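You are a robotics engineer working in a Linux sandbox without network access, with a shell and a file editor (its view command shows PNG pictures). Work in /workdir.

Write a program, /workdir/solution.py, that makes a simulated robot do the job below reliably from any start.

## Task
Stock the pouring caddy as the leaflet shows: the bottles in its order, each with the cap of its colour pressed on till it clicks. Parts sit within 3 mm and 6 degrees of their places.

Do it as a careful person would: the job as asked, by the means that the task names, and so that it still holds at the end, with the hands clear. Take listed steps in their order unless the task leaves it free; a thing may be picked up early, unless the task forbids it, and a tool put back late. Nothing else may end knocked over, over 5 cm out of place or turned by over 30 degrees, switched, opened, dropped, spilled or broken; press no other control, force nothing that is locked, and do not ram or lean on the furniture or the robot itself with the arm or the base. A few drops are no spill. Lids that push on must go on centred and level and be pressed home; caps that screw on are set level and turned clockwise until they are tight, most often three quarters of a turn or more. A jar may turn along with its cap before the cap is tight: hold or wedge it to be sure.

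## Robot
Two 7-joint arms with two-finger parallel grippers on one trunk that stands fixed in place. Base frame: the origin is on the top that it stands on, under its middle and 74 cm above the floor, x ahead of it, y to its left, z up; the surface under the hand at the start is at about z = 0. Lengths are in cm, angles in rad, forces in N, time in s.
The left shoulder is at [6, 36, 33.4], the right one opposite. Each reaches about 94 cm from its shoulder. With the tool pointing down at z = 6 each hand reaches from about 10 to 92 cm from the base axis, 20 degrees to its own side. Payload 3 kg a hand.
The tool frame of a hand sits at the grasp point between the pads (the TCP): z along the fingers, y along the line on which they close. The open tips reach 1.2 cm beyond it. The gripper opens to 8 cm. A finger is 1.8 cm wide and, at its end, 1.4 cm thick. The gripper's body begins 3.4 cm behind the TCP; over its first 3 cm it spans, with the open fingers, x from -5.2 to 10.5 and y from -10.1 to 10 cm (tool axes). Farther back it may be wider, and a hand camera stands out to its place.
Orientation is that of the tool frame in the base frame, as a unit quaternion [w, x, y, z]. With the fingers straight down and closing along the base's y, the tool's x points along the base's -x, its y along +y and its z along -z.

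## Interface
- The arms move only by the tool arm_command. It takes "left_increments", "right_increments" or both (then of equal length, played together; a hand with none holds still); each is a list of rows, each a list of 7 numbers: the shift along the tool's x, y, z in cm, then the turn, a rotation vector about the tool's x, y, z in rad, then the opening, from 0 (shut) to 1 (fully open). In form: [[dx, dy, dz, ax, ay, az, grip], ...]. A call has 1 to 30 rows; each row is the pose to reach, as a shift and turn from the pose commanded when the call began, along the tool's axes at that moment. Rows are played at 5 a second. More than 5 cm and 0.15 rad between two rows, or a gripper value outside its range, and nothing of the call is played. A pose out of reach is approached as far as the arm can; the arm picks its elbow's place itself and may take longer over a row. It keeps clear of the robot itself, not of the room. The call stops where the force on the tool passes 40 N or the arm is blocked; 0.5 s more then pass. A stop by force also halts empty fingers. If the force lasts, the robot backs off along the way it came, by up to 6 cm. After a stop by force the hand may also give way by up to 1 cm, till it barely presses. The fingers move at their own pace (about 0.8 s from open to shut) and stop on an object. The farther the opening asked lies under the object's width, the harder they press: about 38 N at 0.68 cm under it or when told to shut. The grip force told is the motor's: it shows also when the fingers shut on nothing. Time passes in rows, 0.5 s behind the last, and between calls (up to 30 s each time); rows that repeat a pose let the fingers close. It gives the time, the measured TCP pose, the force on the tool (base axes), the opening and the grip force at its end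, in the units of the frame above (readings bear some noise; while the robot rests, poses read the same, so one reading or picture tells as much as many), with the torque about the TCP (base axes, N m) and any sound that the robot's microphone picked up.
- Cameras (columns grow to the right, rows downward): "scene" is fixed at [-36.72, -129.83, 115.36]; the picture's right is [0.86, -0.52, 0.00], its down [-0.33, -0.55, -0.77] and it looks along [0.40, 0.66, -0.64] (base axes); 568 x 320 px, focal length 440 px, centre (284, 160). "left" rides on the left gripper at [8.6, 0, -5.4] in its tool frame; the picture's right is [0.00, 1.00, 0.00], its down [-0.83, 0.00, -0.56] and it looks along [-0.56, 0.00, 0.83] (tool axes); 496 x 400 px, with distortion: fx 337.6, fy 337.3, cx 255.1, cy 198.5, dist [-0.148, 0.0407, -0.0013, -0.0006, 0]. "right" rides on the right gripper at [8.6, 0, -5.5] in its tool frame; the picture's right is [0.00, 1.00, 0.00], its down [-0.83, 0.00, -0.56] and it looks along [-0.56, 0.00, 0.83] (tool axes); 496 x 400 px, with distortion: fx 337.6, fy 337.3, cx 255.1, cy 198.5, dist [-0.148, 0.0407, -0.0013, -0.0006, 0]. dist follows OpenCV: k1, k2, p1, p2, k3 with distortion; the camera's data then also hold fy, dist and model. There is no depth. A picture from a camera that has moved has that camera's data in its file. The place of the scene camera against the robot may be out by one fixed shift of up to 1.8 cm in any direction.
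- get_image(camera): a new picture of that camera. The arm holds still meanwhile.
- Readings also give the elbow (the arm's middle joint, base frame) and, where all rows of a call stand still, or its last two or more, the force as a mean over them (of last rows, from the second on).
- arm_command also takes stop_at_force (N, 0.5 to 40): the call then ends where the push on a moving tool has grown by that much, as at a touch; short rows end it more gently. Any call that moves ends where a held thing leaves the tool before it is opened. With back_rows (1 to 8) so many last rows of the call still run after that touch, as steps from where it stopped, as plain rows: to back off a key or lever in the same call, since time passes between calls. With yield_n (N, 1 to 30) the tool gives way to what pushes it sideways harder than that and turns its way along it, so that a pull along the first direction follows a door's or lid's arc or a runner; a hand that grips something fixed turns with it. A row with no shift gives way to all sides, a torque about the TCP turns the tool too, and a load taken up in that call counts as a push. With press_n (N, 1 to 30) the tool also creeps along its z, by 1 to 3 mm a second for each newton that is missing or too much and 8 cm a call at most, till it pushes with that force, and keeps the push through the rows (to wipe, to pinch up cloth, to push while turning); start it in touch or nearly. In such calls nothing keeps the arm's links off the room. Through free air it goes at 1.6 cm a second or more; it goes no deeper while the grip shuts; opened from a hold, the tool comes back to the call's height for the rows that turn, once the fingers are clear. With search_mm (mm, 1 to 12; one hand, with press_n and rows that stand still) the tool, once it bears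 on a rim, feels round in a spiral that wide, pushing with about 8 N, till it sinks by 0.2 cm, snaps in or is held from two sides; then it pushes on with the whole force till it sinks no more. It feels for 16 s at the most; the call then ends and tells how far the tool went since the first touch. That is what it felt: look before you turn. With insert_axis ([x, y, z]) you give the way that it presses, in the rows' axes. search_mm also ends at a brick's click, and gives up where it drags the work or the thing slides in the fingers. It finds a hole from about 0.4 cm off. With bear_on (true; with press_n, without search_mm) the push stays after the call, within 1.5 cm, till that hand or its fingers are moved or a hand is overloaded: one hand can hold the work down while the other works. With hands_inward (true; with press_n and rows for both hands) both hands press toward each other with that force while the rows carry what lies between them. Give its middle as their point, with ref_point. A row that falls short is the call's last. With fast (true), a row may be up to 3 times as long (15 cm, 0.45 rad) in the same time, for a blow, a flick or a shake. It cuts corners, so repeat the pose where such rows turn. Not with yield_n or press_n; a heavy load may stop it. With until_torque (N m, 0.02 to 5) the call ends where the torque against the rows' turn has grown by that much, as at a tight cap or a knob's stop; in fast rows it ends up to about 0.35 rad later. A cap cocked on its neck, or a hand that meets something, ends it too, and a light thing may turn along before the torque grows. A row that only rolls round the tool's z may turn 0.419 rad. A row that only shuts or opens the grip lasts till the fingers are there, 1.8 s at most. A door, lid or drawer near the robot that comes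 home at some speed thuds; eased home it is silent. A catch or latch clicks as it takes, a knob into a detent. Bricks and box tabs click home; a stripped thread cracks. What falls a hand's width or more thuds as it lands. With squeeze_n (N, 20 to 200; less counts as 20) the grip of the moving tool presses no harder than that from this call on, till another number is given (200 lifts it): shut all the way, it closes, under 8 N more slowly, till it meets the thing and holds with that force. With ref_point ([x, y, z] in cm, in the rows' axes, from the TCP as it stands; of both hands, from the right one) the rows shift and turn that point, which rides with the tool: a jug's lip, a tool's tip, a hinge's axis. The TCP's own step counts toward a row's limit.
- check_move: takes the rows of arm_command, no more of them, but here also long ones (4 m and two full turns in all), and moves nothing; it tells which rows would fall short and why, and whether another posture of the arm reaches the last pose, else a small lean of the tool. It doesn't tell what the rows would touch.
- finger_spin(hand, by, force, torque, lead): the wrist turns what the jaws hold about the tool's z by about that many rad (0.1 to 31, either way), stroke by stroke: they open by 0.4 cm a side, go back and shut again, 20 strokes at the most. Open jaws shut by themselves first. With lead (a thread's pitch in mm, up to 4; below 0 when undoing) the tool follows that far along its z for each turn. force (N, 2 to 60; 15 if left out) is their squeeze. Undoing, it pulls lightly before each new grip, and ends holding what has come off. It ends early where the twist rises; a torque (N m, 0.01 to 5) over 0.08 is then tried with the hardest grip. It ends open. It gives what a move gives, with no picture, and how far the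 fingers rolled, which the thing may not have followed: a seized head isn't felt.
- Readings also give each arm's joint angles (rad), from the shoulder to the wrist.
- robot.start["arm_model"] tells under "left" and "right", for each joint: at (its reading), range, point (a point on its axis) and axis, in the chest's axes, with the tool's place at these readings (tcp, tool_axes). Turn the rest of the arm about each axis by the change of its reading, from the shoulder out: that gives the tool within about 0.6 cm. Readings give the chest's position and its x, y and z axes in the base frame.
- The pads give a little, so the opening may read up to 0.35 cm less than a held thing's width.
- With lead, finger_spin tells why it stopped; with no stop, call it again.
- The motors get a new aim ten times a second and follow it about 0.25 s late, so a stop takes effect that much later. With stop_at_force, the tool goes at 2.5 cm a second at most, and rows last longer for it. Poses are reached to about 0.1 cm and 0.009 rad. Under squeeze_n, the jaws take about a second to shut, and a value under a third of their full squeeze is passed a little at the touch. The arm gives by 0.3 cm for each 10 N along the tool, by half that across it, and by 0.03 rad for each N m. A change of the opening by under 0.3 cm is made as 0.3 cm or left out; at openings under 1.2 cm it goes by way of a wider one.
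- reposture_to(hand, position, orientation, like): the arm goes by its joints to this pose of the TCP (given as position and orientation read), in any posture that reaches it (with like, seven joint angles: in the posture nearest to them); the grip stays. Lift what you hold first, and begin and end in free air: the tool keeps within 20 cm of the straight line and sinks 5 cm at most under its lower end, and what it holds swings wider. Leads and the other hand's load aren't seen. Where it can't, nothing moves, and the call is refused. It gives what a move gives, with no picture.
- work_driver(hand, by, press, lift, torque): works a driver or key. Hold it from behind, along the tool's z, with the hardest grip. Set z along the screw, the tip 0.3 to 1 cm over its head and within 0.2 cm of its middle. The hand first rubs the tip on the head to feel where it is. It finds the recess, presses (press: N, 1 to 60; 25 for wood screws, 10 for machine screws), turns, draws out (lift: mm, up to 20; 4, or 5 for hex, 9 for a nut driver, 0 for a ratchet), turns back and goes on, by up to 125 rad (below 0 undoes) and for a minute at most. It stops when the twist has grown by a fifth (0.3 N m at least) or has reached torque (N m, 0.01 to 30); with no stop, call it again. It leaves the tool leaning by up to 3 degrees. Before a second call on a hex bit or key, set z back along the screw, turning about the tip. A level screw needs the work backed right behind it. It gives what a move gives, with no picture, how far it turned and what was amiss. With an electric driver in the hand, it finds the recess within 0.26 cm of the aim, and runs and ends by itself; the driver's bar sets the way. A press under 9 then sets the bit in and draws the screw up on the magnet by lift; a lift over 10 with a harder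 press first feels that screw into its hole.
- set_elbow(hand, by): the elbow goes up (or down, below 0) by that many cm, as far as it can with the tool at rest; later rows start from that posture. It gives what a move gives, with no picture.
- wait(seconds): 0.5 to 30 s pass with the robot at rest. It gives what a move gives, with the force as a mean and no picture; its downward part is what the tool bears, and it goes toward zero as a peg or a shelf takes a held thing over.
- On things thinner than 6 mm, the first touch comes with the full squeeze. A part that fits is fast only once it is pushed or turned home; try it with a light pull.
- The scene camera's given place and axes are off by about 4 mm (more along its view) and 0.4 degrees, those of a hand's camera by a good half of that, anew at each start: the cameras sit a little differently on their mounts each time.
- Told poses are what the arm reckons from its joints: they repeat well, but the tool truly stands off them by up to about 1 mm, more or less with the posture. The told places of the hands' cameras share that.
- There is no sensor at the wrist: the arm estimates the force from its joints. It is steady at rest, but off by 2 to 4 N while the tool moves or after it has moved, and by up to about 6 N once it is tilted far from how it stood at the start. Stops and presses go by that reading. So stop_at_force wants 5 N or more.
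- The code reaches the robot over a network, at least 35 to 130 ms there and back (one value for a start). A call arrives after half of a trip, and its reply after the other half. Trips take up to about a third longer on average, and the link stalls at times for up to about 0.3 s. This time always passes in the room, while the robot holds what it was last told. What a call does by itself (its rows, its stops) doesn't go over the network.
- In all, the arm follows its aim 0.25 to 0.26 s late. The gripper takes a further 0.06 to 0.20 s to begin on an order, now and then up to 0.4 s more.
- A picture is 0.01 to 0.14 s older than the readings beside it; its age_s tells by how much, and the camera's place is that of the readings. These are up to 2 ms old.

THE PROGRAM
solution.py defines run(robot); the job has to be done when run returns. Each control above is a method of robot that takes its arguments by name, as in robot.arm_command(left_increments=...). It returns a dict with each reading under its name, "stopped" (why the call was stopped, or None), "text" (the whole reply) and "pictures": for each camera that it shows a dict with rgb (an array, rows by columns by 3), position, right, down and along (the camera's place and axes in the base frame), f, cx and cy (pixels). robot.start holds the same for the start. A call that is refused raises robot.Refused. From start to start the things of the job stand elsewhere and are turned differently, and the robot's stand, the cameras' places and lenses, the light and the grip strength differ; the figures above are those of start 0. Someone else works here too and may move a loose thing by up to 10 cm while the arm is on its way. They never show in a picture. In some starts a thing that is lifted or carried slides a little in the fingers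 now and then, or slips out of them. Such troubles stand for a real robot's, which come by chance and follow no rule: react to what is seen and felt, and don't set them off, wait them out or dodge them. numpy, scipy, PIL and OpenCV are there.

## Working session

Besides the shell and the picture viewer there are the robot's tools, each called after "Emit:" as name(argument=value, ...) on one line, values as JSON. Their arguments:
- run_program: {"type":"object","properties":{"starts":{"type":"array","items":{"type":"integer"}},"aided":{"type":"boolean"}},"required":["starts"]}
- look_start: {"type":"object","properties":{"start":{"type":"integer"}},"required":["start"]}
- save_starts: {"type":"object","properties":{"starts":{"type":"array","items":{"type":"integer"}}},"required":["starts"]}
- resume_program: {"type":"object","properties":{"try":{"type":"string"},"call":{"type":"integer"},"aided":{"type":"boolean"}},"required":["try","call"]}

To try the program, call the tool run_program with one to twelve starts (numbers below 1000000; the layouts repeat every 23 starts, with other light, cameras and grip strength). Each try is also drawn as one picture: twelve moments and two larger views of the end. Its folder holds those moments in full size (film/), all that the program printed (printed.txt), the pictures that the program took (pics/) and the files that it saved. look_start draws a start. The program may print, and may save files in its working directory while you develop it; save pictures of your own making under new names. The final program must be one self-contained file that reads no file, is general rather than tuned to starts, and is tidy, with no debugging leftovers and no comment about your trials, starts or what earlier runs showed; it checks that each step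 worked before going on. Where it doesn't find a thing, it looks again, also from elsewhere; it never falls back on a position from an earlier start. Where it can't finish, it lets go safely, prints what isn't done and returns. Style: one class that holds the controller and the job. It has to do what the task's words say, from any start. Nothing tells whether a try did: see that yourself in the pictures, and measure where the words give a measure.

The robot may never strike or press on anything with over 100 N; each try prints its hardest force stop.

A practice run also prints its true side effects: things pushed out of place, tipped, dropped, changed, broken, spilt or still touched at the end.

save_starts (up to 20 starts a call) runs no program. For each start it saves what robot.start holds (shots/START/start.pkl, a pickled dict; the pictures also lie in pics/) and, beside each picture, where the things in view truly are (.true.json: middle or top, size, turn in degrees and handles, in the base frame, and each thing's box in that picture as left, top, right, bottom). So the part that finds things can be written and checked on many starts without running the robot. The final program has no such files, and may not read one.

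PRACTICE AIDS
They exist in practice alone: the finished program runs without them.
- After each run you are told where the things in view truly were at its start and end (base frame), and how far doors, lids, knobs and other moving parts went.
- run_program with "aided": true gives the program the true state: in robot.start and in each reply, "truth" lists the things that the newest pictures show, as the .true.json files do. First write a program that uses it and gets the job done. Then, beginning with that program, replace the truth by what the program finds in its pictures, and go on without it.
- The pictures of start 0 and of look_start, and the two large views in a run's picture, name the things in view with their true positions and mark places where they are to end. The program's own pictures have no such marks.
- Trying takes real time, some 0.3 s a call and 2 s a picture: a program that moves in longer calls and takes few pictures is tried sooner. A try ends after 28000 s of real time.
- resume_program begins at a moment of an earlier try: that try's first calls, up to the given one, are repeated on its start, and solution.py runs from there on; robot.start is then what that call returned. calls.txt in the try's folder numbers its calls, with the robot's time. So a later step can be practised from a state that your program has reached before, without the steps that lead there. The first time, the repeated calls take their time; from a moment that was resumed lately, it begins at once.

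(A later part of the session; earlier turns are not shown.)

View /workdir/pics/m.png

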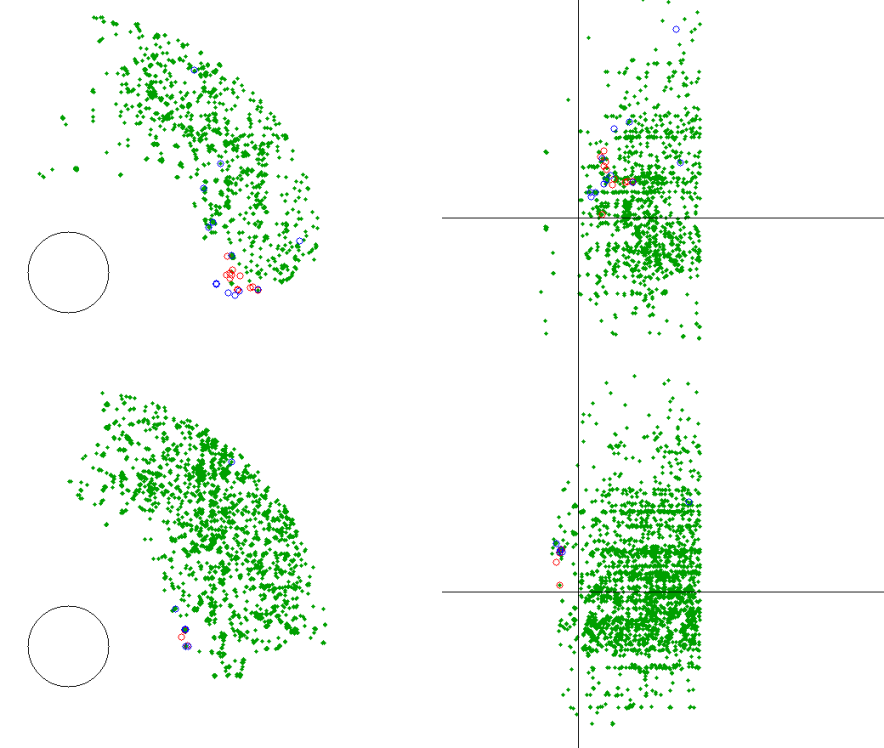

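```bash
cd /workdir && wc -l src/*.py && cp -r src src_ctx9 && cat src/10_geometry.py src/20_arms.py
```

```text
   158 src/10_geometry.py
   168 src/20_arms.py
   264 src/30_kit.py
   382 src/40_vision.py
   234 src/50_motion.py
   243 src/60_seeing.py
   326 src/70_handling.py
   110 src/80_job.py
  1885 total
"""Stocks the pouring caddy as its leaflet shows.

Lengths are in cm, angles in rad, forces in N. A pose is a 4 x 4 matrix. The file has four
layers: rigid motions and solids, the arms' geometry, the kit's shapes with the vision that
fits them to pictures, and the class that drives the robot through the job.
"""
import heapq
import itertools
from collections import defaultdict, namedtuple
from contextlib import suppress
from dataclasses import dataclass, field, replace
from functools import cached_property, lru_cache

import cv2
import numpy as np
from scipy import ndimage
from scipy.spatial.transform import Rotation

# ------------------------------------------------------------------ rigid motions and solids

UP = np.array([0.0, 0.0, 1.0])


def shift(x=0.0, y=0.0, z=0.0):
    pose = np.eye(4)
    pose[:3, 3] = x, y, z
    return pose


def shifts(vectors):
    """The poses of an array of shifts."""
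    poses = np.tile(np.eye(4), np.shape(vectors)[:-1] + (1, 1))
    poses[..., :3, 3] = vectors
    return poses


def turn(axis, angle):
    """A turn about "x", "y" or "z"; an array of angles gives an array of poses."""
    i, j = {"x": (1, 2), "y": (2, 0), "z": (0, 1)}[axis]
    pose = np.tile(np.eye(4), np.shape(angle) + (1, 1))
    pose[..., i, i] = pose[..., j, j] = np.cos(angle)
    pose[..., j, i] = np.sin(angle)
    pose[..., i, j] = -np.sin(angle)
    return pose


def motion(six):
    """The pose of a shift and a rotation vector; rows of them give an array of poses."""
    six = np.array(six, float)
    pose = shifts(six[..., :3])
    pose[..., :3, :3] = Rotation.from_rotvec(six[..., 3:]).as_matrix()
    return pose


def six_of(pose):
    return np.r_[pose[:3, 3], Rotation.from_matrix(pose[:3, :3]).as_rotvec()]


def inverse(pose):
    return np.linalg.inv(pose)


def carry(pose, points):
    """Points moved by a pose, or by each of an array of poses."""
    return np.asarray(points, float) @ np.swapaxes(pose[..., :3, :3], -1, -2) + pose[..., None, :3, 3]


def norm(vectors):
    return np.linalg.norm(vectors, axis=-1)


def unit(vectors):
    return vectors / np.maximum(norm(vectors), 1e-9)[..., None]


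def around(count):
    return np.arange(count) * 2 * np.pi / count


def heading(vector):
    return np.arctan2(vector[1], vector[0])


def lean(pose):
    """The angle between a pose's z and the vertical."""
    return np.arccos(np.clip(pose[..., 2, 2], -1, 1))


# A box, or a cylinder about its z, grown all round by pad.
Solid = namedtuple("Solid", "pose half round pad", defaults=(False, 0.0))


def box(low, high, pose=np.eye(4)):
    low, high = np.array(low, float), np.array(high, float)
    return Solid(pose @ shift(*(low + high) / 2), (high - low) / 2)


def drum(radius, low, high, pose=np.eye(4)):
    return box((-radius, -radius, low), (radius, radius, high), pose)._replace(round=True)


def floor_at(level):
    return box((-200, -200, -50), (200, 200, level))


def balls(spheres):
    return [Solid(shift(*sphere[:3]), np.zeros(3), False, sphere[3]) for sphere in spheres]


def sphere_gap(centres, radii, others, other_radii):
    """For each row the least gap between two sets of spheres."""
    squares = (centres ** 2).sum(2)[:, :, None] + (others ** 2).sum(2)[:, None] - 2 * centres @ np.swapaxes(others, 1, 2)
    return (np.sqrt(np.abs(squares)) - radii[:, None] - other_radii).min((1, 2), initial=Solids.FAR)


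class Solids:
    """A set of solids that answers distance and line-of-sight questions."""
    FAR = 5.0

    def __init__(self, solids):
        poses, self.half, self.round, self.pad = (np.array(column) for column in zip(*solids))
        self.axes, self.middle = poses[:, :3, :3], poses[:, :3, 3]
        self.bound = norm(self.half) + self.pad

    def room(self, centres, radii):
        """The least gap to the solids, up to FAR, for each row of spheres."""
        points = centres.reshape(-1, 3)
        radii = np.broadcast_to(radii, centres.shape[:-1]).ravel()
        apart = (points ** 2).sum(1)[:, None] + (self.middle ** 2).sum(1) - 2 * points @ self.middle.T
        i, j = np.nonzero(apart < (radii[:, None] + self.bound + self.FAR) ** 2)
        local = np.abs(np.einsum("nab,na->nb", self.axes[j], points[i] - self.middle[j]))
        out = local - self.half[j]
        is_round = self.round[j]
        out[is_round, 0] = norm(local[is_round, :2]) - self.half[j[is_round], 0]
        out[is_round, 1] = -99.0
        gaps = norm(np.maximum(out, 0)) + np.minimum(out.max(1), 0) - self.pad[j] - radii[i]
        least = np.full(len(centres), self.FAR)
        np.minimum.at(least, i // centres.shape[1], gaps)
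        return least

    def hide(self, eye, points, grow=0.0):
        """Which points the solids hide from the eye."""
        rays = points - eye
        to_middle = self.middle - eye
        along = np.clip(rays @ to_middle.T / (rays ** 2).sum(1)[:, None], 0, 1)
        miss = (to_middle ** 2).sum(1) - 2 * along * (rays @ to_middle.T) + along ** 2 * (rays ** 2).sum(1)[:, None]
        i, j = np.nonzero(miss < (self.bound + grow) ** 2)
        start = np.einsum("nab,na->nb", self.axes[j], -to_middle[j])
        way = np.einsum("nab,na->nb", self.axes[j], rays[i]) + 1e-9
        half = self.half[j] + (self.pad[j] + grow)[:, None]
        ends = np.sort([(-half - start) / way, (half - start) / way], axis=0)
        enter, leave = np.maximum(ends[0].max(1), 0), np.minimum(ends[1].min(1), 1)
        nearest = np.clip(-(start * way)[:, :2].sum(1) / (way[:, :2] ** 2).sum(1), enter, leave)
        off_axis = norm(start[:, :2] + nearest[:, None] * way[:, :2])
        hit = (enter < leave) & (~self.round[j] | (off_axis < half[:, 0]))
        return np.bincount(i[hit], minlength=len(points)) > 0


# ---------------------------------------------------------------------------------- the arms

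HANDS = ("left", "right")
OTHER = {"left": "right", "right": "left"}
ARM_FOOT = {"left": shift(6, 36, 0.1), "right": shift(6, -36, 0.1)}
# Each link's frame in that of the link before, and how joint readings map to their turns.
LINK_STEPS = [shift(*offset) @ turn("x", twist * np.pi / 2) for offset, twist in (
    ((0, 0, 33.3), 0), ((0, 0, 0), -1), ((0, -31.6, 0), 1), ((8.25, 0, 0), 1),
    ((-8.25, 38.4, 0), -1), ((0, 0, 0), 1), ((8.8, 0, 0), 1))]
JOINT_SIGN = {"left": np.array([-1, 1, -1, -1, -1, -1, -1]), "right": np.array([1, 1, 1, -1, 1, -1, 1])}
JOINT_ZERO = {"left": np.pi * np.array([0, 0, 0, 0, 0, 1, -0.25]), "right": np.pi * np.array([0, 0, 0, 0, 0, 1, 0.25])}
TOOL_STEP = {"left": shift(z=20.72) @ turn("z", 1.25 * np.pi), "right": shift(z=20.72) @ turn("z", 0.75 * np.pi)}
JOINT_LOW = np.array([-2.86, -1.72, -2.86, 0.45, -2.86, -0.57, -3.64])
JOINT_HIGH = np.array([2.86, 1.72, 2.86, 3.03, 2.86, 2.45, 2.07])
# Out of the way, pointing sideways, with the shoulder's housing set along x or along y.
PARKS = np.array([[-1.3, -0.1, 0, 1.9, 0, 1.3, -0.8], [0, -0.2, -1.4, 1.9, 0, 1.3, -0.8]])
DOWN = turn("y", np.pi)
CAMERA = shift(8.57, 0, -5.54) @ turn("y", -0.5974) @ turn("z", np.pi / 2)
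FULL_GAP = 8.0


def beads(start, end, radius, count):
    return [(*point, radius) for point in np.linspace(start, end, count)]


LINK_SPHERES = {
    1: [(0, 0, -15.9, 5.5), (0, 0, -11.2, 4.9), (0, -1.1, -6.4, 4.8), (0, -3.2, -2.1, 5.7), (0, -8, 1.5, 5.7), (0, -3, 0, 5.6)],
    2: [(0, -1.7, 7.5, 6.1), (0, -3.4, 4.4, 6.0), (0, -7, 1.9, 5.8)] + beads((0, -11, 0), (0, -19, 0), 5.8, 3),
    3: beads((0, 0, -12), (0, 0, -8), 5.8, 2) + beads((3, 2, -4), (8.25, 6, 0), 5.8, 3),
    4: beads((0, 0, 6), (-5, 4, 2), 5.8, 3) + beads((-8.25, 8, 0), (-8.25, 12, 0), 5.8, 2),
    5: (beads((0, 0, -26), (0, 2, -20), 5.8, 3) + beads((0, 6, -16), (0, 6.3, -13), 4.2, 2)
        + beads((0, 6, -8.9), (0, 7.4, -4.6), 3.4, 2) + [(0, 4, 0, 5.1), (0, 8.1, 0.6, 4.8)]),
    6: [(-1.7, -1.2, 0.9, 5.2), (5, 0, 0, 5.3)] + beads((9, -2.9, 0), (8.4, 4.4, 0), 4.6, 3)}
HAND_SPHERES = np.array(
    beads((0, 0, -13.3), (0, 0, -16), 4.6, 2) + beads((0, -6.8, -12.7), (0, 6.8, -12.7), 2.2, 5)
    + [bead for z in (-5.8, -8.0, -10.0) for bead in beads((0, -8, z), (0, 8, z), 2.3, 9)]
    + [bead for x in (-1.1, 1.1) for bead in beads((x, -9.2, -4.45), (x, 9.2, -4.45), 1.05, 13)]
    + [bead for y in (-0.9, 0.9) for bead in beads((-4.3, y, -5.2), (-4.3, y, -7.4), 1.15, 3)]
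    + beads((3.5, 0, -9.1), (7.2, 0, -7.6), 0.9, 3) + [(9.2, 0, -6.6, 2.1)])
FINGER_SPHERES = np.array(
    [(x, y, z, 0.48) for x in (-0.45, 0.45) for y in (0.48, 0.95) for z in (0.72, -0.05)]
    + [(x, y, z, r) for x in (-0.4, 0.4) for y, z, r in ((1.4, -1.0, 0.6), (1.9, -1.9, 0.7))] + [(0, 1.8, -2.8, 1.0)])
# The arms' feet and columns, and the camera mast between them.
TRUNK = [solid for foot in ARM_FOOT.values() for solid in (
    drum(7.3, 0, 4, foot), drum(6.1, 0, 20, foot),
    box((-15.5, -9.5, 0), (1, 9.5, 1.5), foot), box((-14, -7.5, 0), (0, 7.5, 11), foot))] + [
    drum(4.9, 0, 8), box((-11, -2.8, 8), (7.5, 2.8, 11.2)), box((-45, -2.5, 11), (2.5, 2.5, 110))]
# The robot will not bring a hand or a link within this berth of its other links, or of a zone round each foot.
BERTH = 1.75
FOOT_ZONES = [drum(8.9, 0, 14.1, foot)._replace(pad=BERTH) for foot in ARM_FOOT.values()]


def link_frames(hand, postures):
    """For each posture the frames of the seven links (1 to 7) and of the tool (8)."""
    angles = np.atleast_2d(postures) * JOINT_SIGN[hand] + JOINT_ZERO[hand]
    turns = turn("z", angles)
    frames = [np.broadcast_to(ARM_FOOT[hand], (len(angles), 4, 4))]
    for joint, step in enumerate(LINK_STEPS):
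        frames.append(frames[-1] @ step @ turns[:, joint])
    return np.stack(frames + [frames[-1] @ TOOL_STEP[hand]], axis=1)


def tool_at(hand, posture):
    return link_frames(hand, posture)[0, 8]


def link_spheres(frames, links):
    spheres = [np.array(LINK_SPHERES[link]) for link in links]
    centres = [carry(frames[:, link], own[:, :3]) for link, own in zip(links, spheres)]
    return np.concatenate(centres, axis=1), np.concatenate(spheres)[:, 3]


def hand_spheres(gap):
    finger = FINGER_SPHERES + (0, gap / 2, 0, 0)
    return np.vstack([HAND_SPHERES, finger, finger * (1, -1, 1, 1)])


def arm_solids(hand, posture, with_hand=True):
    frames = link_frames(hand, posture)
    centres, radii = link_spheres(frames, LINK_SPHERES)
    gripper = [box((-5.3, -10.3, -18), (11, 10.3, 1.2), frames[0, 8])] if with_hand else []
    return balls(np.c_[centres[0], radii]) + gripper


def finger_solids(tool, gap):
    return [box(low, high, tool @ turn("z", side) @ shift(y=gap / 2)) for side in (0, np.pi) for low, high in (
        ((-0.9, 0, -0.55), (0.9, 1.4, 1.2)), ((-1, 0.7, -1.6), (1, 2.3, -0.55)), ((-1.05, 0, -3.4), (1.05, 2.7, -1.6)))]


def outer_room(frames, spheres, solids):
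    """For each posture the gap from the arm, with a margin, and from the tool's spheres to the solids."""
    return np.minimum(solids.room(*link_spheres(frames, range(2, 7))) - 0.8, solids.room(carry(frames[:, 8], spheres[:, :3]), spheres[:, 3]))


def inner_room(frames, spheres, zones):
    """For each posture the gap beyond the berth from the arm to itself and to the zones; a load needs no berth."""
    bare = len(HAND_SPHERES) + 2 * len(FINGER_SPHERES)
    (upper, upper_radii), (wrist, wrist_radii) = link_spheres(frames, (1, 2)), link_spheres(frames, (5, 6))
    gripper, radii = carry(frames[:, 8], spheres[:, :3]), spheres[:, 3] + BERTH * (np.arange(len(spheres)) < bare)
    far, far_radii = np.hstack([wrist[:, 3:], gripper]), np.r_[wrist_radii[3:] + BERTH, radii]
    return np.min([sphere_gap(far, far_radii, upper, upper_radii), sphere_gap(gripper[:, 7:], spheres[7:, 3], wrist[:, :5], wrist_radii[:5]),
                   zones.room(gripper[:, :bare], spheres[:bare, 3]), zones.room(*link_spheres(frames, range(3, 7)))], axis=0)


def arm_room(hand, postures, spheres, solids, zones=None):
    """For each posture the room to spare; that toward the robot's own berth counts double, since it does no harm to meet it."""
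    frames = link_frames(hand, postures)
    return np.minimum(outer_room(frames, spheres, solids), 2 * inner_room(frames, spheres, zones) if zones else np.inf)


def limit_room(postures):
    return np.minimum(postures - JOINT_LOW, JOINT_HIGH - postures)


def solve_postures(hand, tools, steps=65):
    """The postures that reach each tool pose, sampled over the last joint: (postures, pose index)."""
    last = np.linspace(-2.8, 2.8, steps)
    wrist = (tools @ inverse(TOOL_STEP[hand]))[:, None] @ inverse(LINK_STEPS[6] @ turn("z", last))
    index, last = np.repeat(np.arange(len(tools)), steps), np.tile(last, len(tools))
    wrist = wrist.reshape(-1, 4, 4)
    shoulder = np.einsum("nab,na->nb", wrist[:, :3, :3], (ARM_FOOT[hand] @ LINK_STEPS[0])[:3, 3] - wrist[:, :3, 3])
    upper, fore = np.hypot(31.6, 8.25), np.hypot(38.4, 8.25)
    with np.errstate(invalid="ignore"):
        elbow = (np.arccos((upper ** 2 + fore ** 2 - norm(shoulder) ** 2) / (2 * upper * fore))
                 - np.pi - np.arctan(8.25 / 31.6) - np.arctan(8.25 / 38.4))
        across = 8.25 - 8.25 * np.cos(elbow) - 31.6 * np.sin(elbow)
        along = 8.25 * np.sin(elbow) - 31.6 * np.cos(elbow) - 38.4
        roll = np.arcsin(shoulder[:, 2] / across)
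    real = np.isfinite(roll)
    index, last, wrist, shoulder, elbow, across, along, roll = (
        values[real] for values in (index, last, wrist, shoulder, elbow, across, along, roll))
    found = []
    for fifth in (roll, np.pi - roll):
        sixth = np.arctan2(along, across * np.cos(fifth)) - np.arctan2(shoulder[:, 1], shoulder[:, 0])
        chain = LINK_STEPS[3] @ turn("z", elbow) @ LINK_STEPS[4] @ turn("z", fifth) @ LINK_STEPS[5] @ turn("z", sixth)
        axes = wrist[:, :3, :3] @ np.swapaxes(chain[:, :3, :3], 1, 2)
        for side in (1, -1):
            found.append(np.c_[np.arctan2(side * axes[:, 1, 2], side * axes[:, 0, 2]), side * lean(axes),
                               np.arctan2(side * axes[:, 2, 1], -side * axes[:, 2, 0]), elbow, fifth, sixth, last])
    middle = (JOINT_LOW + JOINT_HIGH) / 2
    postures = ((np.vstack(found) - JOINT_ZERO[hand]) * JOINT_SIGN[hand] - middle + np.pi) % (2 * np.pi) - np.pi + middle
    allowed = limit_room(postures).min(1) > 0.04
    return postures[allowed], np.tile(index, 4)[allowed]


def posture_cost(postures, start):
    """Low for postures that are near the start, far from the limits and not contorted."""
    return (0.5 * np.abs(postures - start).max(-1) + 1.5 * np.exp(-limit_room(postures) / 0.12).sum(-1)
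            + np.abs(postures) @ (0.05, 0.1, 0.25, 0, 0.15, 0, 0))


def follow(hand, postures, legs):
    """For each posture those through which the tool reaches its pose of each leg in turn, and how many legs it can follow."""
    path, sound = [], []
    for goals in legs:
        for _ in range(2):
            frames = link_frames(hand, postures)
            tools = frames[:, 8]
            error = np.c_[(goals - tools)[:, :3, 3] / 100, np.cross(tools[:, :3, :3], goals[:, :3, :3], axis=1).sum(2) / 2]
            axes = frames[:, 1:8, :3, 2] * JOINT_SIGN[hand][:, None]
            levers = np.dstack([np.cross(axes, tools[:, None, :3, 3] - frames[:, 1:8, :3, 3]) / 100, axes])
            step = (levers @ np.linalg.solve(np.swapaxes(levers, 1, 2) @ levers + 1e-4 * np.eye(6), error[..., None]))[..., 0]
            postures = postures + step
        path.append(postures)
        sound.append((np.abs(step).max(1) < 0.02) & (limit_room(postures).min(1) > 0.03))
    return np.stack(path, axis=1), np.cumprod(sound, axis=0).sum(0)
```

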